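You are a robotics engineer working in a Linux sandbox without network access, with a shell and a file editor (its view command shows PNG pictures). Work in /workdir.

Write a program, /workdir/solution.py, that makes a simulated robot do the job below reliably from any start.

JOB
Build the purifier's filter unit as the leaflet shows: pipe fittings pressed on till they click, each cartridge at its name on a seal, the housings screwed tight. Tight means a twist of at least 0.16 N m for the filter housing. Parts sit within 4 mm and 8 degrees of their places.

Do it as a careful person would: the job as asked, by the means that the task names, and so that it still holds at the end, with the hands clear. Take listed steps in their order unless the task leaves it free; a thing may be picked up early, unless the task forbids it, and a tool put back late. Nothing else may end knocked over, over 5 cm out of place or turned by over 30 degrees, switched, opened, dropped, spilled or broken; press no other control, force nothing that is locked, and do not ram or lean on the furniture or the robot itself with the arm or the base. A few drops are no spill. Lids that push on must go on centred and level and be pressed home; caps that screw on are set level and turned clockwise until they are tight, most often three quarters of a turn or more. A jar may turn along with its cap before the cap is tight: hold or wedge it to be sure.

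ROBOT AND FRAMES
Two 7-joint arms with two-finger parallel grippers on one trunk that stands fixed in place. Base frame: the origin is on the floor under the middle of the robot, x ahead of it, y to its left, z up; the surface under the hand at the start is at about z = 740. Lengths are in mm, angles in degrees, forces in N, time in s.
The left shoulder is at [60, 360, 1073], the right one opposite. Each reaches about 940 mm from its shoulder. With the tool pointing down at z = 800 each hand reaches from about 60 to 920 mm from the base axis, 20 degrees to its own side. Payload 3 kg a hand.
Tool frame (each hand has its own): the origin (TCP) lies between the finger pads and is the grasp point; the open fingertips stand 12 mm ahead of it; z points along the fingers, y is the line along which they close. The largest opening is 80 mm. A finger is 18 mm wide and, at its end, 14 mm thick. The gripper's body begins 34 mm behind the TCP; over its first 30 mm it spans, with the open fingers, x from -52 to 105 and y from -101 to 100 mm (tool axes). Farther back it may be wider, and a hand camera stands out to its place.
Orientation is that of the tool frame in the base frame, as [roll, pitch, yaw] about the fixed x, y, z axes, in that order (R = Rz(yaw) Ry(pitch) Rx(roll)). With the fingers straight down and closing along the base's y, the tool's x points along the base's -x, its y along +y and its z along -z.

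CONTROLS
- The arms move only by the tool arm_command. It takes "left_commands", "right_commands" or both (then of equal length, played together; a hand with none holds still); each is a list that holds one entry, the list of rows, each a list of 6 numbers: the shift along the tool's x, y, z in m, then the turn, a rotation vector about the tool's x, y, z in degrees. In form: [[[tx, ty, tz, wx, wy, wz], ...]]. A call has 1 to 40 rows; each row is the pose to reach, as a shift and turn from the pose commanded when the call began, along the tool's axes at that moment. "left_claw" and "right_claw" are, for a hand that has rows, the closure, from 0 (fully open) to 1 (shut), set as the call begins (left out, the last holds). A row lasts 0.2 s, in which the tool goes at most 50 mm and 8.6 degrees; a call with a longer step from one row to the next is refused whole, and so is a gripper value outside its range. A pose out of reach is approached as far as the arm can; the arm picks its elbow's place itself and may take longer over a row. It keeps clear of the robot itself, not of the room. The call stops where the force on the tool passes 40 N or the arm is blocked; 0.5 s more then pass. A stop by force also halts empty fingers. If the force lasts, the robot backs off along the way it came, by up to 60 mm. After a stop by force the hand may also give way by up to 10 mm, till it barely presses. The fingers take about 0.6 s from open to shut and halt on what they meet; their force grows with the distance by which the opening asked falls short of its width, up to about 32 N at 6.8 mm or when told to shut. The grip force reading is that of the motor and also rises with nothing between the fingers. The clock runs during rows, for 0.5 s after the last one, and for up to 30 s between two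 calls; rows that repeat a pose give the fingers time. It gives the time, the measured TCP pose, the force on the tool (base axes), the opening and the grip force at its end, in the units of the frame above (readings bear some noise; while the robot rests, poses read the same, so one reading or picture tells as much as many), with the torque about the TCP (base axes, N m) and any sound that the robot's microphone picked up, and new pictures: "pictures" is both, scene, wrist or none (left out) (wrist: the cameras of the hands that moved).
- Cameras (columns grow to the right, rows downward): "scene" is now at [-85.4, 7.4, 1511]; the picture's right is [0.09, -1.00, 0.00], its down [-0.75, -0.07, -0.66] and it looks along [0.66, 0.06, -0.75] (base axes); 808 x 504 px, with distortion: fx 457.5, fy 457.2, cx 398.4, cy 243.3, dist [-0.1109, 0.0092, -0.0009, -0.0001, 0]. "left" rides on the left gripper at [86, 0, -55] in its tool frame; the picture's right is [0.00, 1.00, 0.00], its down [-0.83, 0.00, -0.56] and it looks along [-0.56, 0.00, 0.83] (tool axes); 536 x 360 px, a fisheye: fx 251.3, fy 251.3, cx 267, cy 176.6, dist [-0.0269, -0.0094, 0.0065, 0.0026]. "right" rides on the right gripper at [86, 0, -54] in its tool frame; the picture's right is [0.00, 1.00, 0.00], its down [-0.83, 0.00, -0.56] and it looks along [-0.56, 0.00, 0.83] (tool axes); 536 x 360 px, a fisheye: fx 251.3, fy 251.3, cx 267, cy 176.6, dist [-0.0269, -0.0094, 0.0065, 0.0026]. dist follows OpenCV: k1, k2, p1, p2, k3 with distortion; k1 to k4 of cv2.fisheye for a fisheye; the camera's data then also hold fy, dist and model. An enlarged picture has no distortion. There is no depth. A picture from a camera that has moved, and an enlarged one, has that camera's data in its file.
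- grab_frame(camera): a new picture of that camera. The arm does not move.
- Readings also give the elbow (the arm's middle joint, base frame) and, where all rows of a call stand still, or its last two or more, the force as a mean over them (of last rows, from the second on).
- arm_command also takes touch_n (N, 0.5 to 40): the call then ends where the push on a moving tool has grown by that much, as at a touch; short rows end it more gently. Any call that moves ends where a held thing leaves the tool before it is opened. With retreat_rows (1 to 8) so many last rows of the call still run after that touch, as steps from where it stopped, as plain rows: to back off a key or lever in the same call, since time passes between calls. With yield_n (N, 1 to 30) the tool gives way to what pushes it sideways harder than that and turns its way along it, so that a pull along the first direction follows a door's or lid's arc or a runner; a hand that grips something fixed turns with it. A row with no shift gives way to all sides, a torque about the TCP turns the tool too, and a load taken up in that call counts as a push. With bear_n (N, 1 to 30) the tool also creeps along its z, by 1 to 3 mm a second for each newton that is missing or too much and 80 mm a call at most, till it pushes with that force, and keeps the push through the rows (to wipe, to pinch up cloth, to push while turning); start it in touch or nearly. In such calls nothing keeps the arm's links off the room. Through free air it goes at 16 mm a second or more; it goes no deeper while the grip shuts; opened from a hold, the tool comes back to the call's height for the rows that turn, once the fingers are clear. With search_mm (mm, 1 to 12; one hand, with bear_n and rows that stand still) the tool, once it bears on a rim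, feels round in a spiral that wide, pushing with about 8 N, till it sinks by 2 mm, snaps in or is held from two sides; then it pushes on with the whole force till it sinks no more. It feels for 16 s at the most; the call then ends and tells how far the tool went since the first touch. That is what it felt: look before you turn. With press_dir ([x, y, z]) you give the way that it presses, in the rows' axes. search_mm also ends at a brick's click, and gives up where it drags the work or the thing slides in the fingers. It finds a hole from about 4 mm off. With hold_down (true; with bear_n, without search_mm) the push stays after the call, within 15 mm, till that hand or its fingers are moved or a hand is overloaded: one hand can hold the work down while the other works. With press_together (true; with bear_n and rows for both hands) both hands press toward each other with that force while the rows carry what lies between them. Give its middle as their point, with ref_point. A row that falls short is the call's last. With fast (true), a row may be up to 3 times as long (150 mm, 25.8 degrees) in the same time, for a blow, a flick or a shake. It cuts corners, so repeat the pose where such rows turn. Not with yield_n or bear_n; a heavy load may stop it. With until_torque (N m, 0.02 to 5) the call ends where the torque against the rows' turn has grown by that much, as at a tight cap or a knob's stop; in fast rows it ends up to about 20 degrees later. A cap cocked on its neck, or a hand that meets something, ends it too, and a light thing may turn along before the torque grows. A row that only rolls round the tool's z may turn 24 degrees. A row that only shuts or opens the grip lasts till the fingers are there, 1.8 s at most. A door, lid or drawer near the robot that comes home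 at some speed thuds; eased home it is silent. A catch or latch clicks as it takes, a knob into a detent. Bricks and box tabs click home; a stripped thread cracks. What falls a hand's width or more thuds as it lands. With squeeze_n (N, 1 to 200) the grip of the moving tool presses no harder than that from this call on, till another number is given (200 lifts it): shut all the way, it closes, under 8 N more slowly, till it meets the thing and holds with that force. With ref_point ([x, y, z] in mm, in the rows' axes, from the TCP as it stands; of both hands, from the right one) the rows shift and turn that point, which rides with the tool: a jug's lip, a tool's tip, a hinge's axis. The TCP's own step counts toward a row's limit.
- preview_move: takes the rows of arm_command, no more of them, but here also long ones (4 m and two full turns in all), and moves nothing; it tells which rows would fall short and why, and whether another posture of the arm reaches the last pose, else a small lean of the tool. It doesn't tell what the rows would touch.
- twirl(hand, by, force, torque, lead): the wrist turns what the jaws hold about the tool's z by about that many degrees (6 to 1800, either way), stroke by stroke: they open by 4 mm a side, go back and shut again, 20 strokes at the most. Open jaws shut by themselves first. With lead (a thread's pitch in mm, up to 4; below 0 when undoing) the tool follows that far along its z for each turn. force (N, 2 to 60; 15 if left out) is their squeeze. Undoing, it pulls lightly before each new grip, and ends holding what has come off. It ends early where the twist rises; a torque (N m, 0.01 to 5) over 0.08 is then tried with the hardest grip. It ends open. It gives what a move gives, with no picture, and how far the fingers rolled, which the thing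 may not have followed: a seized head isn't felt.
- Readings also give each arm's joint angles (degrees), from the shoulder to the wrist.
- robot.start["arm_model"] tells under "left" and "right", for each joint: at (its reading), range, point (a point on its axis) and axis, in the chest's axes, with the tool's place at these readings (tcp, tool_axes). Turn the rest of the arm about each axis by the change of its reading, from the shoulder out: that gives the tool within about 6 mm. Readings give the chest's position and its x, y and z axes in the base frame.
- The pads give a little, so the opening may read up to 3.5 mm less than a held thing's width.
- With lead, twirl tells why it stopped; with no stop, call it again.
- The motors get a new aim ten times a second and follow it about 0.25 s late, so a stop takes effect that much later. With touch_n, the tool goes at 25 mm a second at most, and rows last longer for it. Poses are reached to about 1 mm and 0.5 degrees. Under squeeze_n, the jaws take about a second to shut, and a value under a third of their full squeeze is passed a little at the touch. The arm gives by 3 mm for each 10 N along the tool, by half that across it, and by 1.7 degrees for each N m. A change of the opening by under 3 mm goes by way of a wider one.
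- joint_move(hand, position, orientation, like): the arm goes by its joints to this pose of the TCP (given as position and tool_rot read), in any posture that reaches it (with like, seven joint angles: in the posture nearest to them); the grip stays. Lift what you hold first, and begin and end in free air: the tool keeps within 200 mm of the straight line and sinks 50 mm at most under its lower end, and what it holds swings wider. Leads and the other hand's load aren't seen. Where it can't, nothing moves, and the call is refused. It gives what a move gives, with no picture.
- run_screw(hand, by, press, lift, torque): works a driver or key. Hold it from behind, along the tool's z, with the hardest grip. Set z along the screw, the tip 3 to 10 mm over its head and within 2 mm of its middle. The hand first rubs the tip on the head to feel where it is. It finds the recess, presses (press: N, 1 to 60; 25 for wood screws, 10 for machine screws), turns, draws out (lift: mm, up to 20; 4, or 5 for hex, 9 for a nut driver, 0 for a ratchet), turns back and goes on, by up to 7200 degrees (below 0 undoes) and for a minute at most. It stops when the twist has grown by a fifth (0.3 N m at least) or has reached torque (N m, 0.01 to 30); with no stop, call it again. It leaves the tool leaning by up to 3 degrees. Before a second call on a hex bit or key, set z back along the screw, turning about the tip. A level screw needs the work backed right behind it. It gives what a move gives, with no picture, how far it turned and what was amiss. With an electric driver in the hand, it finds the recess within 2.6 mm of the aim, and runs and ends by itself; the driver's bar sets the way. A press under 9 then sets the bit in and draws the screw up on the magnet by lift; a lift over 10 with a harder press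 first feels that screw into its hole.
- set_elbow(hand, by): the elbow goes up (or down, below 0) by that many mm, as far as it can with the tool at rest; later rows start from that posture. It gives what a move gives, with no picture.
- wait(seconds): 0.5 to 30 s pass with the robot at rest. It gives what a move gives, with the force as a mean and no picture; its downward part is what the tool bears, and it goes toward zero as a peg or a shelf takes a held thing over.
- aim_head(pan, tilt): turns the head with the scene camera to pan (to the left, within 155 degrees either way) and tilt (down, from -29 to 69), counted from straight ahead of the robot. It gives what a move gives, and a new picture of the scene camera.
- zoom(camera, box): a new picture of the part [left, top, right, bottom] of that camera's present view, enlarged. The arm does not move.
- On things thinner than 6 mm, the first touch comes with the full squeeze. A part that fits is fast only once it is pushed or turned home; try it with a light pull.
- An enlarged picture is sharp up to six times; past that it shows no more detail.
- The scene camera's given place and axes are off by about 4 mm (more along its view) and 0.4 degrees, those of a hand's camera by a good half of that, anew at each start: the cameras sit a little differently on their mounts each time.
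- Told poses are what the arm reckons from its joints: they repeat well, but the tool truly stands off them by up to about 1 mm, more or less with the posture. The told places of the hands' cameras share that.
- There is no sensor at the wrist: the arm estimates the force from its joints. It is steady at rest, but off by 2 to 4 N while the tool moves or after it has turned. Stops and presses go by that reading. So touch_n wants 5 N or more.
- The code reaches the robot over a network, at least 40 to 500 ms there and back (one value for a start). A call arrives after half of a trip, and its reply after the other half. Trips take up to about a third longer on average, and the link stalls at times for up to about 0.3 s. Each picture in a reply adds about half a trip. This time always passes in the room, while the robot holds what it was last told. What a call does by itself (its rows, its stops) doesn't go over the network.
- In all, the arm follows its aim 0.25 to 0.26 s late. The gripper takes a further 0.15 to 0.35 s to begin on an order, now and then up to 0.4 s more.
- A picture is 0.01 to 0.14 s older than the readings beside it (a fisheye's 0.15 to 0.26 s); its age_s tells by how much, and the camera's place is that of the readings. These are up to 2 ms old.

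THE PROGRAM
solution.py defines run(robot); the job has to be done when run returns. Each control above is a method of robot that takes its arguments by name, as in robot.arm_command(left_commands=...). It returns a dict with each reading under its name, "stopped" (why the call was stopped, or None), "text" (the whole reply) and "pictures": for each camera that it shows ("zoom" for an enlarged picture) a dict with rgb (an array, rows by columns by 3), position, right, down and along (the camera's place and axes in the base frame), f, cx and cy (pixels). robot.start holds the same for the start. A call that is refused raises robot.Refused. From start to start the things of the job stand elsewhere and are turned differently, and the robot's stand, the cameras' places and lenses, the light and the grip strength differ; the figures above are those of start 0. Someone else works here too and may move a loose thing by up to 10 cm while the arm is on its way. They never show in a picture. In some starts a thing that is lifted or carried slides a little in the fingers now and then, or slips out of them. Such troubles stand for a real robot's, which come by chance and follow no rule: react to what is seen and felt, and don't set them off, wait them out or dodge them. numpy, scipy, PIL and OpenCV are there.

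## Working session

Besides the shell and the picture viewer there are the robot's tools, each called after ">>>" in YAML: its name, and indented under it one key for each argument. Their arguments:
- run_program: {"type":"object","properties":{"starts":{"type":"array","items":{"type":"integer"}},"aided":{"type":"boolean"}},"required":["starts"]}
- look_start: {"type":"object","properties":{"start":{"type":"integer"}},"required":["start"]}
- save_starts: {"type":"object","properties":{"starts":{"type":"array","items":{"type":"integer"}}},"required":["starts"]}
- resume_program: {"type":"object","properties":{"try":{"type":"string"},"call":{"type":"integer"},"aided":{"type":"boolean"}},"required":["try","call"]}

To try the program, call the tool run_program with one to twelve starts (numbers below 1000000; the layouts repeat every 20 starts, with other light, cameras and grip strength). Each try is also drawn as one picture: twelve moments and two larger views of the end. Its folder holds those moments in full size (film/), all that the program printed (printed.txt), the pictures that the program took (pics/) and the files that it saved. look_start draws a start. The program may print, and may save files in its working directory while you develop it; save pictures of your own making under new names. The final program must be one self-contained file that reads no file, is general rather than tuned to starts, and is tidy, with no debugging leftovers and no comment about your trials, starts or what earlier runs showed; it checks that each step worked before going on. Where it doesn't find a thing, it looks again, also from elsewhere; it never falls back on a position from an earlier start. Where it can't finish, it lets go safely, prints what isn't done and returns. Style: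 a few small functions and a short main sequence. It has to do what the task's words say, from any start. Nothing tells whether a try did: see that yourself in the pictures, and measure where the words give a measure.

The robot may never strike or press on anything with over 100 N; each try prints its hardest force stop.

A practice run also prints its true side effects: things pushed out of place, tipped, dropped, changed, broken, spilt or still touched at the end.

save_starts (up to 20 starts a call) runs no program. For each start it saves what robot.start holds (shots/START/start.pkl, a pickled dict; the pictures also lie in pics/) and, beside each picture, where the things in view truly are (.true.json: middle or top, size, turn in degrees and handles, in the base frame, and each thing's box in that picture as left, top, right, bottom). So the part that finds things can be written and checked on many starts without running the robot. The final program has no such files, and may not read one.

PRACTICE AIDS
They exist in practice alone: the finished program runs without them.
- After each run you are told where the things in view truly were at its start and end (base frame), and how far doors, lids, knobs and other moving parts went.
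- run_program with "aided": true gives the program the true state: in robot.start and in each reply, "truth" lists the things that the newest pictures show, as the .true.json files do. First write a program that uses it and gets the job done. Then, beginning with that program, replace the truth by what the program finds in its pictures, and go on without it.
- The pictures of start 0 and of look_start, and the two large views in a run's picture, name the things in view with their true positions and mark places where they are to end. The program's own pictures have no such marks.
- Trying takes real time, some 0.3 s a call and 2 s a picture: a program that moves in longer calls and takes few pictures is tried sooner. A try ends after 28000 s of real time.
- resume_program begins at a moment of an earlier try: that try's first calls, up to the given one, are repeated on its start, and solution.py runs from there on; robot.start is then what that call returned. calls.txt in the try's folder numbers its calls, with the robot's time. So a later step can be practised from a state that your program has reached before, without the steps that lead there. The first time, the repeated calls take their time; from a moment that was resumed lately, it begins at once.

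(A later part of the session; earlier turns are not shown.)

```bash
cd /workdir/dev; cat p2_vision.py p3_finding.py
```

```text
# ---------------------------------------------------------------- pictures

WOOD = np.array([0.60, 0.445, 0.30], np.float32)


class View:
    """An undistorted picture with its camera's pose."""

    def __init__(self, rgb, pose, focal, centre):
        self.rgb, self.pose, self.focal, self.centre = rgb, pose, focal, np.array(centre, float)
        self.eye = pose[:3, 3]

    def placed(self, pose):
        return View(self.rgb, pose, self.focal, self.centre)

    def shrunk(self, factor):
        rgb = cv2.resize(self.rgb, None, fx=factor, fy=factor, interpolation=cv2.INTER_AREA)
        return View(rgb, self.pose, self.focal * factor, (self.centre + 0.5) * factor - 0.5)

    def project(self, points):
        local = (points - self.eye) @ self.pose[:3, :3]
        return self.centre + self.focal * local[..., :2] / np.maximum(local[..., 2:], 1.0)

    def scale(self, point):
        """Pixels to the mm at this point."""
        return self.focal / max((point - self.eye) @ self.pose[:3, 2], 20.0)

    def holds(self, pixels, margin=2):
        return np.all((pixels >= margin) & (pixels < np.array(self.rgb.shape[1::-1]) - margin), -1)

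    def shows(self, colour, points):
        """How much the picture has this colour at each point of a 2-D array of points."""
        return sample(self.colours[colour], self.project(points))

    @cached_property
    def colours(self):
        """For each colour of the kit, how much each pixel looks like it, from 0 to 1."""
        def above(values, limit, width):
            return np.clip((values - limit) / width + 0.5, 0, 1)

        red, green, blue = cv2.split(np.log(cv2.GaussianBlur(self.rgb, (0, 0), 0.8) + 0.02))
        warm, cool, light = red - green, blue - green, (red + green + blue) / 3
        plain = above(0.44, warm - cool, 0.16) * above(warm, -0.25, 0.1) * above(0.25, cool, 0.1)
        return {
            'red': above(warm, 0.6, 0.2) * above(cool + 0.6 * warm, -0.05, 0.2),
            'orange': above(warm, 0.52, 0.15) * above(-0.05, cool + 0.6 * warm, 0.2),
            'blue': above(cool, 0.25, 0.15) * above(-0.15, warm, 0.15),
            'green': above(-0.25, warm, 0.15) * above(-0.15, cool, 0.15),
            'black': above(-1.65, light, 0.3) * above(0.3, abs(warm), 0.15) * above(0.4, abs(cool), 0.15),
            'white': plain * above(light, -1.45, 0.3),
            'wood': above(0.14, abs(warm - 0.29), 0.08) * above(0.18, abs(cool + 0.38), 0.08),
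        }

    @cached_property
    def tones(self):
        """Brightness and two tints, weighted so that shadows count for little."""
        weights = np.float32([[0.35, 1.5, -0.5], [0.35, 0, 1.0], [0.35, -1.5, -0.5]])
        return np.log(self.rgb + 0.1) @ weights

    @cached_property
    def edges(self):
        """Doubled-angle direction of the colour edges, of length 1 where they are strong."""
        tones = cv2.GaussianBlur(self.tones, (0, 0), 0.9)
        dx, dy = (cv2.Sobel(tones, -1, *order, scale=1 / 8) for order in ((1, 0), (0, 1)))
        xx, yy, xy = (cv2.GaussianBlur((a * b).sum(2), (0, 0), 0.7)
                      for a, b in ((dx, dx), (dy, dy), (dx, dy)))
        return np.dstack([xx - yy, 2 * xy]) / (xx + yy + 0.035 ** 2)[..., None]


def camera_pose(picture):
    pose = shift(*picture['position'])
    axes = np.c_[picture['right'], picture['down'], picture['along']]
    pose[:3, :3] = Rotation.from_matrix(axes).as_matrix()
    return pose


class Camera:
    """Takes enlarged pictures; its first one sets the colour balance by the wooden table top."""

    def __init__(self, robot, name):
        self.robot, self.name, self.lens = robot, name, robot.start['pictures'][name]
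        self.gain = None

    def take(self, box):
        size = self.lens['rgb'].shape[1::-1]
        box = [int(edge) for edge in np.clip(box, 0, size * 2)]
        picture = self.robot.zoom(camera=self.name, box=box)['pictures']['zoom']
        rgb = picture['rgb'].astype(np.float32) / 255
        if self.gain is None:
            hue, saturation, value = cv2.split(cv2.cvtColor(cv2.blur(rgb, (5, 5)), cv2.COLOR_RGB2HSV))
            wood = (abs(hue - 31) < 13) & (abs(saturation - 0.5) < 0.19) & (value > 0.15)
            self.gain = WOOD / np.median(rgb[wood], 0) if wood.any() else np.float32(1)
        return View(rgb * self.gain, camera_pose(picture), picture['f'], (picture['cx'], picture['cy']))


def sample(image, pixels):
    """Values of an image at a 2-D array of pixel positions; zero outside."""
    pieces = np.array_split(pixels.astype(np.float32), len(pixels) // 30000 + 1)
    return np.concatenate([cv2.remap(image, piece, None, cv2.INTER_LINEAR) for piece in pieces])


def unhidden(view, points, screens):
    """Which points are in the picture and not behind any of the (shape, pose) screens."""
    keep = view.holds(view.project(points))
    for shape, pose in screens:
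        back = inverse(pose)
        keep[keep] = ~shape.hides(apply(back, view.eye), apply(back, points[keep]))
    return keep


# ---------------------------------------------------------------- fitting outlines

def along_loop(points, pixels, step):
    """Evenly spaced points on a closed curve, with the curve's normals in the picture."""
    sides = np.roll(pixels, -1, 0) - pixels
    lengths = np.hypot(*sides.T) + 1e-9
    ends = np.cumsum(lengths)
    at = np.arange(step / 2, min(ends[-1], 3000 * step), step)
    side = np.searchsorted(ends, at)
    share = 1 - (ends[side] - at) / lengths[side]
    spots = points[side] + share[:, None] * (np.roll(points, -1, 0) - points)[side]
    return spots, (sides / lengths[:, None])[side] @ [[0, -1], [1, 0]]


def outline(view, shape, pose, step=1.5, screens=()):
    """Points on the shape's visible edges (in the view's frame) and their picture normals."""
    step = max(step * view.scale(apply(pose, shape.centre)), 1.5)
    hulls, loops = [], []
    for solid in shape.solids:
        points = apply(pose, solid)
        pixels = view.project(points)
        order = cv2.convexHull(pixels.astype(np.float32), returnPoints=False).ravel()
        hulls.append(pixels[order])
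        loops.append(along_loop(points[order], pixels[order], step))
    rim = sum(len(spots) for spots, _ in loops)
    for mark in (apply(pose, mark) for mark in shape.marks):
        if np.cross(mark[1] - mark[0], mark[2] - mark[1]) @ (view.eye - mark[0]) > 0:
            loops.append(along_loop(mark, view.project(mark), step))
    points, normals = (np.vstack(column) for column in zip(*loops))
    keep = unhidden(view, points, screens)
    keep[rim:] &= unhidden(view, points[rim:], [(shape, pose)])
    just_outside = view.project(points[:rim]) + 0.05 * step * normals[:rim]
    for hull in hulls:
        outward = (np.roll(hull, -1, 0) - hull) @ [[0, -1], [1, 0]]
        keep[:rim] &= (just_outside @ outward.T - (hull * outward).sum(1)).max(1) > 0
    return points[keep], normals[keep]


def find_edges(view, pixels, normals, reach):
    """Distance to the best edge along each normal, and that edge's strength."""
    blur = max(0.7, reach / 12)
    offsets = np.arange(-reach - 3 * blur, reach + 3 * blur + 0.01, blur / 2)
    lines = pixels[:, None] + offsets[:, None] * normals[:, None]
    beside = (normals @ [[0, -1], [1, 0]])[:, None] * blur
    colours = sum(sample(view.tones, lines + k * beside) for k in (-1.5, 0, 1.5)) / 3
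    colours = cv2.GaussianBlur(colours, (13, 1), 2)
    slope = np.linalg.norm(np.gradient(colours, axis=1), axis=2) * 5
    slope *= view.holds(lines, 3 * blur)
    peaks = (slope >= np.roll(slope, 1, 1)) & (slope > np.roll(slope, -1, 1))
    merit = np.sqrt(slope) * peaks * (abs(offsets) <= reach) * np.exp(-(offsets / reach) ** 2)
    best, rows = np.clip(merit.argmax(1), 1, len(offsets) - 2), np.arange(len(pixels))
    before, peak, after = (slope[rows, best + k] for k in (-1, 0, 1))
    fine = np.clip(0.5 * (before - after) / np.minimum(before + after - 2 * peak, -1e-9), -1, 1)
    return offsets[best] + fine * blur / 2, peak * (merit.max(1) > 0)


def fit(sights, pose, spread, reach=4.0, pivot=None, screens=()):
    """Refines a pose on the edges in (view, shape) pairs.

    The spread says how far the pose may be off: along the frame's axes, then about them through
    the pivot. Returns the pose and the share of the visible outline that lies on edges.
    """
    spread = np.maximum(np.r_[spread[:3], np.radians(spread[3:])], 1e-5)
    pivot = pose[:3, 3] if pivot is None else pivot
    start, change, support = pose, np.zeros(6), 0.0
    for stage in (1, 0.6, 0.35, 0.2, 0.12):
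        rows, gaps, strengths, slack = [], [], [], []
        for view, shape in sights:
            points, normals = outline(view, shape, pose, shape.radius ** 0.5 / 5, screens)
            if len(points) < 12:
                return start, 0.0
            scale, pixels = view.scale(points.mean(0)), view.project(points)
            width = max(reach * stage * scale, 2.5, 0.8 * scale)
            gap, strength = find_edges(view, pixels, normals, width)
            pull = np.stack([((view.project(points + 0.1 * axis) - pixels) * normals).sum(1) * 10
                             for axis in np.eye(3)], 1)
            rows.append(np.c_[pull, np.cross(points - pivot, pull)] / scale)
            gaps.append(gap / scale)
            strengths.append(strength)
            slack.append(np.full(len(gap), width / scale / 3))
        rows, gaps, strengths, slack = map(np.concatenate, (rows, gaps, strengths, slack))
        trust, step = np.clip(strengths / 0.12, 0, 1) ** 2, np.zeros(6)
        for _ in range(5):
            weight = trust / (1 + ((gaps - rows @ step) / slack) ** 2) ** 2 / (2 * slack) ** 2
            step = np.linalg.solve((rows.T * weight) @ rows + np.diag(spread ** -2),
                                   rows.T @ (weight * gaps) - change / spread ** 2)
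        change += step
        pose = shift(*(pivot + change[:3])) @ turn(*np.degrees(change[3:])) @ shift(*-pivot) @ start
        support = np.mean((abs(gaps - rows @ step) < 1.6 * slack) & (strengths > 0.05))
    return pose, support


def mount_error(view, gap):
    """How far a hand's camera stands from its told place, judged by the open fingers' pads.

    The view is in the tool frame. Each pad's dark side is matched in the plane where it lies.
    """
    fine, corners = 0.1, []
    z, y = np.meshgrid(np.arange(-22, 24, fine), np.arange(-20, 20, fine), indexing='ij')
    pad = np.zeros((280, 180), np.float32)
    cv2.fillPoly(pad, [np.array([(0, 250), (120, 250), (120, 100), (108, 100), (0, 5)])], 1)
    template = cv2.GaussianBlur(pad, (0, 0), 8) - pad
    template[:30] = template[:, :50] = 0
    for side in (-1, 1):
        plane = np.dstack([np.full_like(z, PAD_CORNER[0]), side * (y + gap / 2 + PAD_CORNER[1]), z])
        light = np.log(sample(view.rgb, view.project(plane)).mean(2) + 0.03)
        light = np.minimum(light, np.percentile(light[130:330, 60:260], 10) + 0.8)
        row, column = cv2.minMaxLoc(cv2.matchTemplate(light, template, cv2.TM_CCORR))[3][::-1]
        corners.append(plane[row + 100, column + 120])
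    size = (gap + 2 * PAD_CORNER[1]) / (corners[1][1] - corners[0][1])
    return PAD_CORNER * [1, 0, 1] - view.eye - size * (np.mean(corners, 0) - view.eye)


# ---------------------------------------------------------------- finding things

ON_TABLE = [6, 6, 0, 0, 0, 8]


def table_grid(middle, half, spacing):
    steps = np.arange(-half, half + 0.1, spacing)
    return block(middle[0] + steps, middle[1] + steps, [TABLE])


def coarse(view, point, scale=0.8):
    """The view shrunk to no more than so many pixels a mm."""
    return view.shrunk(min(1.0, scale / view.scale(point)))


def doubled(normals):
    """Directions with their angles doubled, so that opposite ones agree."""
    return np.c_[normals[:, 0] ** 2 - normals[:, 1] ** 2, 2 * normals.prod(1)]


def likeness(view, shape, colour, pose, offsets=np.zeros((1, 3)), screens=()):
    """How well the picture shows the shape at the pose moved by each offset, from 0 to 1."""
    points, normals = outline(view, shape, pose, shape.radius / 12, screens)
    core = apply(pose, shape.core)
    core = core[unhidden(view, core, screens)]
    if len(points) < 8 or len(core) < 8:
        return np.zeros(len(offsets))
    edges = (sample(view.edges, view.project(points + offsets[:, None])) * doubled(normals)).sum(2).mean(1)
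    return edges * np.minimum(view.shows(colour, core + offsets[:, None]).mean(1) / 0.7, 1)


def in_sight(view, shape, pose, screens):
    return unhidden(view, apply(pose, shape.core), screens).mean()


def guess_base(view):
    """The poses at which the picture best shows the base's coloured labels and rings."""
    marks = [(colour, block(x + np.linspace(-28, 28, 7), LABEL_ROW + np.array([-7, 0, 7]), [DECK]))
             for colour, x in (('blue', POSTS[2]), ('green', POSTS[3]))]
    marks += [(colour, ring(6, DECK, x, PIN_ROW, 8))
              for colour, x in (('orange', -132), ('red', 37), ('blue', 132))]
    spots, tries = table_grid((650, 0), 550, 4), []
    for colour, label in marks[:2]:
        seeds = spots[view.shows(colour, spots[:, None] + [0, 0, DECK])[:, 0] > 0.4]
        for yaw in range(0, 360, 3) if len(seeds) else ():
            frame = turn(z=yaw) @ shift(*-label.mean(0)[:2])
            score = sum(np.minimum(view.shows(c, apply(frame, p) + seeds[:, None]).mean(1), 0.6)
                        for c, p in marks)
            tries.append((score.max(), shift(*seeds[score.argmax()]) @ frame))
    return [pose for _, pose in sorted(tries, key=lambda entry: -entry[0])[:6]]


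def best_shift(view, shape, colour, pose, half, screens=()):
    """The pose moved over the table by up to so far, to where the picture best shows the shape."""
    offsets = table_grid((0, 0), half, 2) * [1, 1, 0]
    score = likeness(coarse(view, pose[:3, 3]), shape, colour, pose, offsets, screens)
    return shift(*offsets[score.argmax()]) @ pose


def find_leaflet(view, base):
    """The leaflet that stands behind the base."""
    view, offsets = coarse(view, base[:3, 3], 0.4), table_grid((0, 0), 130, 4) * [1, 1, 0]
    tries = []
    for yaw in range(-30, 31, 2):
        pose = shift(*base[:3, 3]) @ turn(z=yaw) @ shift(170)
        score = likeness(view, LEAFLET, 'white', pose, offsets)
        tries.append((score.max(), shift(*offsets[score.argmax()]) @ pose))
    pose = max(tries, key=lambda entry: entry[0])[1]
    return fit([(view, LEAFLET)], pose, ON_TABLE, 8)[0]


def scan(views, kind, attitudes, spots, screens=(), detail=0.8):
    """For each spot, the likeness and the pose of the attitude that suits the pictures best."""
    scores, poses = np.zeros(len(spots)), np.zeros((len(spots), 4, 4))
    if len(spots):
        views = [coarse(view, spots.mean(0), detail) for view in views]
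        tiles = np.unique((spots - spots.min(0)) // [60, 60, 200], axis=0, return_inverse=True)[1].ravel()
    for tile, attitude in product(set(tiles), attitudes) if len(spots) else ():
        inside = np.flatnonzero(tiles == tile)
        middle = spots[inside].mean(0)
        score = np.mean([likeness(view, kind.shape, kind.colour, shift(*middle) @ attitude,
                                  spots[inside] - middle, screens) for view in views], 0)
        better = inside[score > scores[inside]]
        scores[inside], poses[better] = np.maximum(score, scores[inside]), attitude
    poses[:, :3, 3] += spots
    return scores, poses


def peaks(scores, poses, spots, count, spacing=16):
    """The poses with the best scores, one for each neighbourhood."""
    found, scores = [], scores.copy()
    while len(found) < count and scores.max(initial=0) > 0.2:
        found.append(poses[scores.argmax()])
        scores[np.linalg.norm(spots - spots[scores.argmax()], axis=1) < spacing] = 0
    return found


def refine(views, kind, pose, screens, spread=None, reach=3.0):
    """Fits a part near this pose, as a standing one unless a spread is given.

    Returns its likeness and its pose.
    """
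    shape, spread = kind.shape, spread or [4, 4, 0, 0, 0, 12 if kind.period else 0]
    pose = fit([(view, shape) for view in views], pose, spread, reach, apply(pose, shape.centre), screens)[0]
    scores = [likeness(coarse(view, pose[:3, 3]), shape, kind.colour, pose, screens=screens)[0]
              * min(1.0, in_sight(view, shape, pose, screens) / 0.5) for view in views]
    return np.mean(scores), pose


def find_standing(view, kind, spots, screens, count):
    """The best (likeness, pose) pairs for parts of a kind standing at any of the table's spots."""
    shape, small = kind.shape, coarse(view, spots.mean(0))
    probes = [apply(turn(z=yaw), shape.core[:20]) for yaw in range(0, kind.period or 1, 45)]
    spots = spots[np.any([small.shows(kind.colour, spots[:, None] + p).mean(1) > 0.4 for p in probes], 0)]
    if len(spots):
        foot = ring(np.hypot(*shape.corners[:, :2].T).max() + 8, count=12)
        spots = spots[small.shows('wood', spots[:, None] + foot).mean(1) > 0.15]
        spots = spots[unhidden(small, spots + [0, 0, shape.top], screens)]
    attitudes = [turn(z=yaw) for yaw in range(0, kind.period or 1, 15)]
    return [refine([view], kind, pose, screens)
            for pose in peaks(*scan([view], kind, attitudes, spots), spots, count)]


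def coloured(views, kind, spots):
    """Those of the spots that have enough of the kind's colour around them in the pictures."""
    probes = np.random.default_rng(0).normal(0, kind.shape.radius / 5, (24, 3))
    shares = [view.shows(kind.colour, spots[:, None] + probes).mean(1) for view in views]
    return spots[np.median(shares, 0) > 0.2]


def novelty(view, shape, pose, things):
    """The share of the shape's outline that the outlines of these things do not account for."""
    def strokes(thing):
        points, normals = outline(view, *thing)
        return np.c_[view.project(points) / view.scale(pose[:3, 3]), 2 * doubled(normals)]

    gaps = cKDTree(np.vstack([strokes(thing) for thing in things])).query(strokes((shape, pose)))[0]
    return np.mean(gaps > 2.2) if len(gaps) else 0.0


def guess_fallen(view, kind, spots, screens):
    """The best (likeness, pose) pairs for a part that rests in any way on one of the spots."""
    shape, up = kind.shape, np.array([0, 0, kind.shape.high[1]])
    spots = coloured([view], kind, spots[view.holds(view.project(spots))] + up)
    spots = spots[unhidden(view, spots + up, screens)] - up
    attitudes = [resting(shape, turn(z=yaw) @ turn(x=lean))
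                 for lean in (0, 93, 180) + (-93,) * (kind.period == 360)
                 for yaw in range(0, 360 if lean % 180 else kind.period or 1, 12)]
    fits = [refine([view], kind, pose, screens, [5, 5, 5, 8, 8, 10], 2 + shape.radius / 15)
            for pose in peaks(*scan([view], kind, attitudes, spots, detail=22 / shape.radius), spots, 12)]
    return [(score * novelty(view, shape, pose, screens), pose) for score, pose in fits]


def find_fallen(views, kind, spots, screens):
    """The likeness and pose of a part in any attitude, with its middle near one of the spots."""
    shape, spots = kind.shape, coloured(views, kind, spots)
    attitudes = [turn(z=yaw) @ turn(x=lean) @ turn(z=spin - yaw) @ shift(*-shape.centre)
                 for lean in range(0, 181, 18)
                 for yaw in np.linspace(0, 360, 1 + round(19 * np.sin(np.radians(lean))), endpoint=False)
                 for spin in range(0, kind.period or 1, 30)]
    seeds = peaks(*scan(views, kind, attitudes, spots, screens, 16 / shape.radius), spots, 8, 3)
    best = (0.0, None)
    for pose in seeds + [seed @ shift(z=shape.top) @ turn(x=180) for seed in seeds[:3]]:
        for reach, rise in ((shape.radius / 5, 6), (shape.radius / 8, 6), (3, 0), (3, 0)):
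            pose = shift(z=max(0, TABLE - lowest(shape, pose))) @ pose
            score, pose = refine(views, kind, pose, screens, [6, 6, rise, 15, 15, 15], reach)
        score *= np.mean([novelty(view, shape, pose, screens) for view in views])
        best = max(best, (score, pose), key=lambda entry: entry[0])
    return best
```

```bash
cd /workdir/dev; cat p4_world.py p5_arm.py p6_planning.py
```

```text
# ---------------------------------------------------------------- what stands where

@dataclass(eq=False)
class Part:
    """A part with its pose; once it is fitted, also with its seat in the base's frame."""
    kind: Kind
    pose: np.ndarray
    seat: np.ndarray = None


def overlap(shape, pose, other, place):
    """How deep the first shape reaches into the other; below zero if they stand apart."""
    if np.linalg.norm(apply(pose, shape.centre) - apply(place, other.centre)) > shape.radius + other.radius + 30:
        return -30.0
    points = apply(inverse(place) @ pose, shape.skin)
    near = np.all((points > other.low - 30) & (points < other.high + 30), 1)
    return other.depth(points[near]).max(initial=-30.0)


class World:
    """The base, the leaflet and the parts as they were last seen, and the table around them."""

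    def __init__(self):
        self.base, self.leaflet, self.parts, self.carried = None, None, [], None
        self.spots = table_grid((650, 0), 700, 10)
        self.clear = np.ones(len(self.spots), bool)
        self.setbacks, self.dice = 0, np.random.default_rng(0)

    def loose(self, kind=None):
        return [part for part in self.parts if part.seat is None and kind in (None, part.kind)]

    def things(self, *but):
        fixed = [(BASE, self.base), (LEAFLET, self.leaflet)]
        return [thing for thing in fixed if thing[1] is not None] + [
            (part.kind.shape, part.pose) for part in self.parts if part not in but]

    def missing(self):
        known = [part.kind for part in self.parts] + [self.carried]
        return [kind for kind in KINDS if known.count(kind) < len(kind.seats)]

    def move_base(self, pose):
        self.base = pose
        for part in self.parts:
            if part.seat is not None:
                part.pose = pose @ part.seat

    def fit_base(self, view, screens, pose, reach, pivot=None):
        """Takes the base to be near this pose if the view bears that out."""
        screens = screens + [(part.kind.shape, part.pose if part.seat is None else pose @ part.seat)
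                             for part in self.parts]
        pose = raised(pose, TABLE)
        if reach > 5:
            pose = best_shift(view, BASE, 'white', pose, reach, screens)
            pose = fit([(view, BASE)], pose, ON_TABLE, 6, screens=screens)[0]
        pose, support = fit([(view, BASE)], pose, [2, 2, 0.7, 0, 0, 1], 2.5, pivot, screens)
        if support > 0.6:
            self.move_base(pose)
        return support > 0.6

    def find_base(self, view, screens=()):
        if self.base is not None and self.fit_base(view, list(screens), self.base, 20):
            return True
        return any(self.fit_base(view, list(screens), pose, 8) for pose in guess_base(view))

    def map_table(self, view):
        """Marks the stretch of table around the base that bears nothing but the known things."""
        side = int(len(self.spots) ** 0.5)
        bare = view.shows('wood', self.spots[:, None])[:, 0] > 0.5
        covered = view.holds(view.project(self.spots)) & ~unhidden(view, self.spots, self.things())
        known = ndimage.binary_dilation(covered.reshape(side, side)) | bare.reshape(side, side)
        patches = ndimage.label(ndimage.binary_opening(known, iterations=2))[0]
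        self.clear = patches.ravel() == patches.ravel()[self.cell(self.base[None, :3, 3])]

    def cell(self, points):
        side = int(len(self.spots) ** 0.5)
        cells = np.clip(np.round((points - self.spots[0])[:, :2] / 10), 0, side - 1).astype(int)
        return cells @ [side, 1]

    def ground(self, spacing):
        """Spots where a part can have come to rest: on the table or on the base's deck."""
        spots = table_grid(self.base[:3, 3], 520, spacing)
        depth = BASE.depth(apply(inverse(self.base), spots + [0, 0, 10]))
        return np.vstack([spots[self.clear[self.cell(spots)] & (depth < 0)], spots[depth > -15] + [0, 0, DECK]])

    def discover(self, view, screens):
        """Adds those of the missing parts that this view shows."""
        spots = table_grid(self.base[:3, 3], 520, 2.5)
        spots = spots[self.clear[self.cell(spots)] & view.holds(view.project(spots + [0, 0, 20]), -40)]
        spots = spots[BASE.depth(apply(inverse(self.base), spots + [0, 0, 10])) < -8]
        for enough in (0.66, 0.58) if len(spots) else ():
            known = self.things() + screens
            found = [(score, Part(kind, pose)) for kind in self.missing()
                     for score, pose in find_standing(view, kind, spots, known, len(kind.seats) + 3)]
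            for score, part in sorted(found, key=lambda entry: -entry[0]):
                shape, pose = part.kind.shape, part.pose
                if (score > enough and part.kind in self.missing()
                        and in_sight(view, shape, pose, self.things() + screens) > 0.4
                        and max(overlap(shape, pose, *thing) for thing in self.things()) < 1):
                    self.parts.append(part)

    def review(self, view, screens):
        """Corrects the loose parts that this view must show, and forgets those that it doesn't."""
        for part in self.loose():
            others = self.things(part) + screens
            if in_sight(view, part.kind.shape, part.pose, others) > 0.7:
                spots = table_grid(part.pose[:3, 3], 15, 2.5)
                found = find_standing(view, part.kind, spots, others, 1)
                found.append(refine([view], part.kind, part.pose, others))
                score, part.pose = max(found, key=lambda entry: entry[0])
                if score < 0.45:
                    self.parts.remove(part)
        if self.missing():
            self.discover(view, screens)


# ---------------------------------------------------------------- the arms

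class Setback(Exception):
    """A step did not work out; the work goes on after a new look."""


def rows_from(start, poses):
    """The poses as command rows, each turn counted on from the one before."""
    rows, last = [], np.zeros(3)
    for step in (inverse(start) @ pose for pose in poses):
        short = rotvec(step)
        long = short * (1 - 360 / max(np.linalg.norm(short), 1e-6))
        last = min(short, long, key=lambda way: np.linalg.norm(way - last))
        rows.append([*(step[:3, 3] / 1000), *last])
    return np.round(rows, 6).tolist()


class Arm:
    def __init__(self, robot, side):
        self.robot, self.side, self.reply = robot, side, robot.start
        self.outward = 1 if side == 'left' else -1
        self.shoulder = np.array([60, 360 * self.outward, 1073])
        self.home = shift(330, 600 * self.outward, 1050) @ pointing_down()
        self.camera, self.heard = Camera(robot, side), ''
        self.load, self.width = None, 0.0
        self.eye = inverse(self.pose) @ camera_pose(self.camera.lens)

    @property
    def pose(self):
        pose = shift(*self.reply[self.side + '_position'])
        angles = self.reply[self.side + '_tool_rot']
        pose[:3, :3] = Rotation.from_euler('xyz', angles, degrees=True).as_matrix()
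        return pose

    @property
    def gap(self):
        return self.reply[self.side + '_finger_gap']

    @property
    def grip(self):
        return Grip(inverse(self.load.pose), self.width)

    def holds(self):
        return self.gap > self.width - 5

    def screens(self):
        hand = [(finger_shape(round(self.gap)), self.pose), (PALM, self.pose)]
        return hand + ([(self.load.kind.shape, self.pose @ self.load.pose)] if self.load else [])

    def wrist(self, pose):
        """Where the wrist stands for this tool pose."""
        axis = pose[:3, 2]
        point = pose[:3, 3] - 207 * axis
        out = np.cross(axis, np.cross(point - self.shoulder, axis))
        return point - 88 * out / np.linalg.norm(out)

    def stretch(self, pose):
        return np.linalg.norm(self.wrist(pose) - self.shoulder)

    def middle_yaw(self, pose):
        """The yaw that leaves the last joint in the middle of its range at this place."""
        return bearing(pose[:3, 3] - self.shoulder) - 45 * self.outward

    def twist(self, pose):
        return wrap(bearing(pose[:3, 1]) - 90 - self.middle_yaw(pose))

    def reaches(self, pose, spare=0):
        return 280 < self.stretch(pose) < 726 - spare and abs(self.twist(pose)) < 152 - spare

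    def path(self, start, end, step, angle=7.5):
        """Evenly spaced poses up to the end, turning the way round that the wrist allows."""
        first, last = (self.middle_yaw(pose) + self.twist(pose) for pose in (start, end))
        lean = rotvec(inverse(turn(z=-first) @ start) @ turn(z=-last) @ end)
        way = end[:3, 3] - start[:3, 3]
        count = max(np.linalg.norm(way) / step, (abs(last - first) + np.linalg.norm(lean)) / angle)
        poses = []
        for share in np.linspace(0, 1, int(count) + 2)[1:]:
            poses.append(turn(z=share * (last - first)) @ start @ turn(*(share * lean)))
            poses[-1][:3, 3] = start[:3, 3] + share * way
        return poses

    def can_follow(self, waypoints):
        """Asks the robot whether the arm could go through these poses."""
        poses = [pose for start, end in zip([self.pose] + waypoints, waypoints)
                 for pose in self.path(start, end, 500, 60)]
        reply = self.robot.preview_move(**{self.side + '_commands': [rows_from(self.pose, poses)]})
        return 'every row is in reach' in reply['text']

    def follow(self, poses, gap=None, **options):
        """Goes through the poses; returns why the arm stopped early, or None."""
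        if gap is not None:
            options[self.side + '_claw'] = float(np.clip(1 - gap / 80, 0, 1))
        for first in range(0, len(poses), 24):
            rows = rows_from(self.pose, poses[first:first + 24])
            self.reply = self.robot.arm_command(**{self.side + '_commands': [rows]}, **options)
            self.heard += ' '.join(re.findall('heard:.*', self.reply['text']))
            if self.reply['stopped']:
                break
        return self.reply['stopped']

    def go(self, *waypoints, step=45, **options):
        """Goes through the waypoints and makes sure that it got there."""
        for _ in range(2):
            poses = [pose for start, end in zip((self.pose,) + waypoints, waypoints)
                     for pose in self.path(start, end, step) + [end]]
            if self.follow(poses, **options):
                raise Setback(self.reply['stopped'])
            waypoints, miss = waypoints[-1:], inverse(self.pose) @ waypoints[-1]
            if np.linalg.norm(miss[:3, 3]) < 2 and np.linalg.norm(rotvec(miss)) < 1.5:
                return
        raise Setback('the arm fell short')

    def feel(self, goal, force=7):
        """Goes slowly toward the goal until it touches something; says whether it did."""
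        return bool(self.follow(self.path(self.pose, goal, 5), touch_n=force))

    def press(self, force, rows=6, **options):
        """Pushes straight down with this force."""
        down = (-self.pose[2, :3]).tolist()
        return self.follow([self.pose] * rows, bear_n=force, press_dir=down, **options)

    def roll(self, angle, step, **options):
        """Turns the hand about its own axis, clockwise as seen from behind it."""
        angles = np.linspace(0, angle, int(abs(angle) / step) + 2)[1:]
        return self.follow([self.pose @ turn(z=share) for share in angles], **options)

    def askew(self):
        """Whether the elbow has wandered aside, which brings the shoulder near its limits."""
        return abs(self.reply[self.side + '_joint angles'][2]) > 40

    def unwind(self):
        """Takes up the posture of the start again; the tool ends where it is."""
        self.reply = self.robot.joint_move(
            hand=self.side, position=self.reply[self.side + '_position'],
            orientation=self.reply[self.side + '_tool_rot'],
            like=self.robot.start[self.side + '_joint angles'])

    def set_gap(self, gap):
        self.follow([self.pose], gap=gap)

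    def squeeze(self):
        """Shuts the fingers; a stop by force halts them, so they are told again."""
        for _ in range(3):
            if not self.follow([self.pose], gap=0):
                return
        raise Setback('the fingers do not shut')

    def look(self, points):
        """An enlarged picture that holds these points."""
        lens, local = self.camera.lens, apply(inverse(self.pose @ self.eye), points)
        off = np.hypot(local[:, :1], local[:, 1:2]) + 1e-6
        pixels = lens['f'] * np.arctan2(off, local[:, 2:]) * local[:, :2] / off
        half = np.clip(np.ptp(pixels, axis=0).max() / 2 + 12, 45, 165)
        middle = (pixels.min(0) + pixels.max(0)) / 2 + (lens['cx'], lens['cy'])
        middle = np.clip(middle, half, np.array(lens['rgb'].shape[1::-1]) - half)
        return self.camera.take(np.r_[middle - half, middle + half]).placed(self.pose @ self.eye)

    def calibrate(self):
        """Finds the camera's true place on the open hand; returns the wide view that it used."""
        view = self.look(apply(self.pose, block([10], [-62, 62], [-20, 90])))
        self.eye = shift(*mount_error(view.placed(self.eye), 80)) @ self.eye
        return view.placed(self.pose @ self.eye)


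# ---------------------------------------------------------------- choosing grasps and ways

TILTS = (0, 15, -15, 30, -30, 40, -40, 50, -50)
FINGER_ROOM, MARGIN, BLOCKED = 12, 4, 100
FOREARM = Shape([lathe((-65, 35), (-35, 68), (35, 68), (65, 35))])


@dataclass
class Stance:
    """A tool pose for gripping a part, with its cost and the loose parts that are in its way."""
    cost: float = np.inf
    tool: np.ndarray = None
    blockers: list = ()


@dataclass
class Plan:
    """How one arm takes a part to a goal."""
    cost: float = np.inf
    arm: Arm = None
    part: Part = None
    grip: Grip = None
    goal: np.ndarray = None
    blockers: list = ()


def variants(kind, grip, tilt):
    """The grip from each side that the part allows, with the hand tilted."""
    tips = 12 * np.cos(np.radians(tilt)) + 9 * np.sin(np.radians(abs(tilt)))
    place = raised(grip.pose, max(grip.pose[2, 3], kind.ledge + tips + 1.5))
    yaws = range(0, 360, 180 if kind.period else 15)
    return [Grip(place @ pointing_down(yaw, tilt) @ shift(z=-grip.short), grip.width) for yaw in yaws]


def hover_height(world, tool, hanging=12):
    """The height from which the hand, and what hangs so far below it, pass over every part."""
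    tallest = max([TABLE + BOWL.top] + [part.pose[2, 3] + part.kind.shape.top for part in world.parts])
    return tallest + 18 + max(hanging, -(HAND.corners @ tool[2, :3]).min())


def limbs(arm, tool, gap):
    """The shapes and poses of the fingers, the hand and the forearm."""
    wrist = arm.wrist(tool)
    inward = (arm.shoulder - wrist) / arm.stretch(tool)
    return [(finger_shape(round(gap)), shift(z=MARGIN) @ tool), (HAND, tool)] + [
        (FOREARM, shift(*(wrist + inward * along))) for along in (0, 90, 180)]


def room(bodies, shape, pose):
    """How far a thing stays from the nearest of these bodies."""
    return -max(overlap(shape, pose, *body) for body in bodies)


def rate(world, arm, part, pose, grip, margin=MARGIN):
    """The stance that grips the part at this pose; it costs more near things and limits.

    After setbacks the costs are shuffled, so that other ways get their turn.
    """
    tool = pose @ grip.pose
    hover = raised(tool, hover_height(world, tool, grip.pose[2, 3]))
    if not (arm.reaches(tool, margin) and arm.reaches(hover, margin)):
        return Stance()
    bodies = limbs(arm, tool, grip.width + FINGER_ROOM)
    rooms = [room(bodies, *thing) for thing in world.things(part, *world.loose())]
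    if min(rooms + [apply(tool, HAND.corners)[:, 2].min() - TABLE]) < margin:
        return Stance()
    others = [other for other in world.loose() if other is not part]
    rooms = [room(bodies, other.kind.shape, other.pose) for other in others] + rooms
    blockers = [other for other, left in zip(others, rooms) if left < margin]
    hand = np.vstack([apply(place, shape.skin[::4]) for shape, place in bodies[:2]])
    strange = np.clip(1 - (hand[:, 2] - TABLE) / 150, 0, 1) * ~world.clear[world.cell(hand)]
    screens = [(other.kind.shape, other.pose) for other in world.parts
               if other not in [part] + blockers and 30 < apart(other.pose, pose) < 130]
    view = View(np.empty((400, 400)), shift(z=25) @ tool @ arm.eye, 200, (200, 200))
    cost = (BLOCKED * len(blockers) + 1.5 * (18 - np.clip(min(rooms), MARGIN, 18))
            + 600 * strange.mean() + 50 * (1 - in_sight(view, part.kind.shape, pose, screens))
            + 4 * (arm.twist(tool) / 100) ** 2 + np.interp(arm.stretch(tool), [660, 705, 725], [0, 10, 110]))
    return Stance(cost + 25 * world.setbacks * world.dice.random(), tool, blockers)


def cheapest(options, default):
    return min(options, key=lambda option: option.cost, default=default)


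def plan_move(world, arms, part, goals, grips, tilts=TILTS):
    """Ways for one arm to take the part to one of the goals; tilts and weak grips cost more."""
    kind, plans = part.kind, []
    ends = [goal @ turn(z=yaw) for goal in goals for yaw in range(0, 360, kind.period or 15)]
    for grip, tilt, arm in product(grips, tilts, arms):
        extra, options = abs(tilt) + 35 * grips.index(grip), variants(kind, grip, tilt)
        if cheapest(plans, Plan()).cost < extra or room([(HAND, options[0].pose)], kind.shape, np.eye(4)) < 3:
            continue
        picks = [(rate(world, arm, part, part.pose, option), option) for option in options]
        for pick, option in sorted(picks, key=lambda entry: entry[0].cost)[:2 if kind.period else 1]:
            if pick.cost + extra < cheapest(plans, Plan()).cost + 20:
                place = cheapest((rate(world, arm, part, end, option) for end in ends), Stance())
                if place.cost < np.inf:
                    cost = pick.cost + place.cost + extra + 0.03 * apart(pick.tool, place.tool)
                    plans.append(Plan(cost, arm, part, option, place.tool @ inverse(option.pose),
                                      pick.blockers + place.blockers))
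    return plans


def free_spots(world, arms, part, avoid=()):
    """A few poses on bare table that both arms reach, as far as can be from all other things."""
    side = int(len(world.spots) ** 0.5)
    space = 10 * ndimage.distance_transform_edt(world.clear.reshape(side, side)).ravel()
    taken = [(apply(pose, shape.skin), shape.top) for shape, pose in world.things(part) + list(avoid)]
    for points, top in taken:
        away = cKDTree(points[:, :2]).query(world.spots[:, :2])[0]
        space = np.minimum(space, away + (25 if top < 40 else 0))
    far = np.max([np.hypot(*(world.spots - arm.shoulder)[:, :2].T) for arm in arms], 0)
    merit = np.minimum(space, 140) - 0.5 * np.maximum(far - 690, 0)
    merit[(space < part.kind.shape.high[0] + 42) | (world.spots[:, 0] < 320)] = -np.inf
    poses = []
    while len(poses) < 3 and merit.max() > -np.inf:
        best = world.spots[merit.argmax()]
        poses.append(shift(*best))
        merit[np.linalg.norm(world.spots - best, axis=1) < 90] = -np.inf
    yaws = range(0, part.kind.period or 1, 45)
    return [pose @ turn(z=yaw) for pose in poses for yaw in yaws]


def route(world, arm, goal):
    """Waypoints up, across and down to over the goal, higher up if the leaflet is in the way."""
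    hanging = arm.grip.pose[2, 3] + 5 if arm.load else 12
    goal = raised(goal, max(goal[2, 3], hover_height(world, goal, hanging)))
    lowest = max(goal[2, 3], hover_height(world, arm.pose, hanging))
    for height in np.arange(lowest, 1200, 40):
        ends = [raised(arm.pose, max(height, arm.pose[2, 3])), raised(goal, height)]
        poses = arm.path(*ends, 30, 15) if world.leaflet is not None else []
        rooms = [room(limbs(arm, pose, 80), LEAFLET, world.leaflet) for pose in poses[:-1]]
        rooms += [-overlap(arm.load.kind.shape, pose @ arm.load.pose, LEAFLET, world.leaflet)
                  for pose in poses if arm.load]
        if min(rooms, default=30) > 8:
            break
    return ends + [goal]
```

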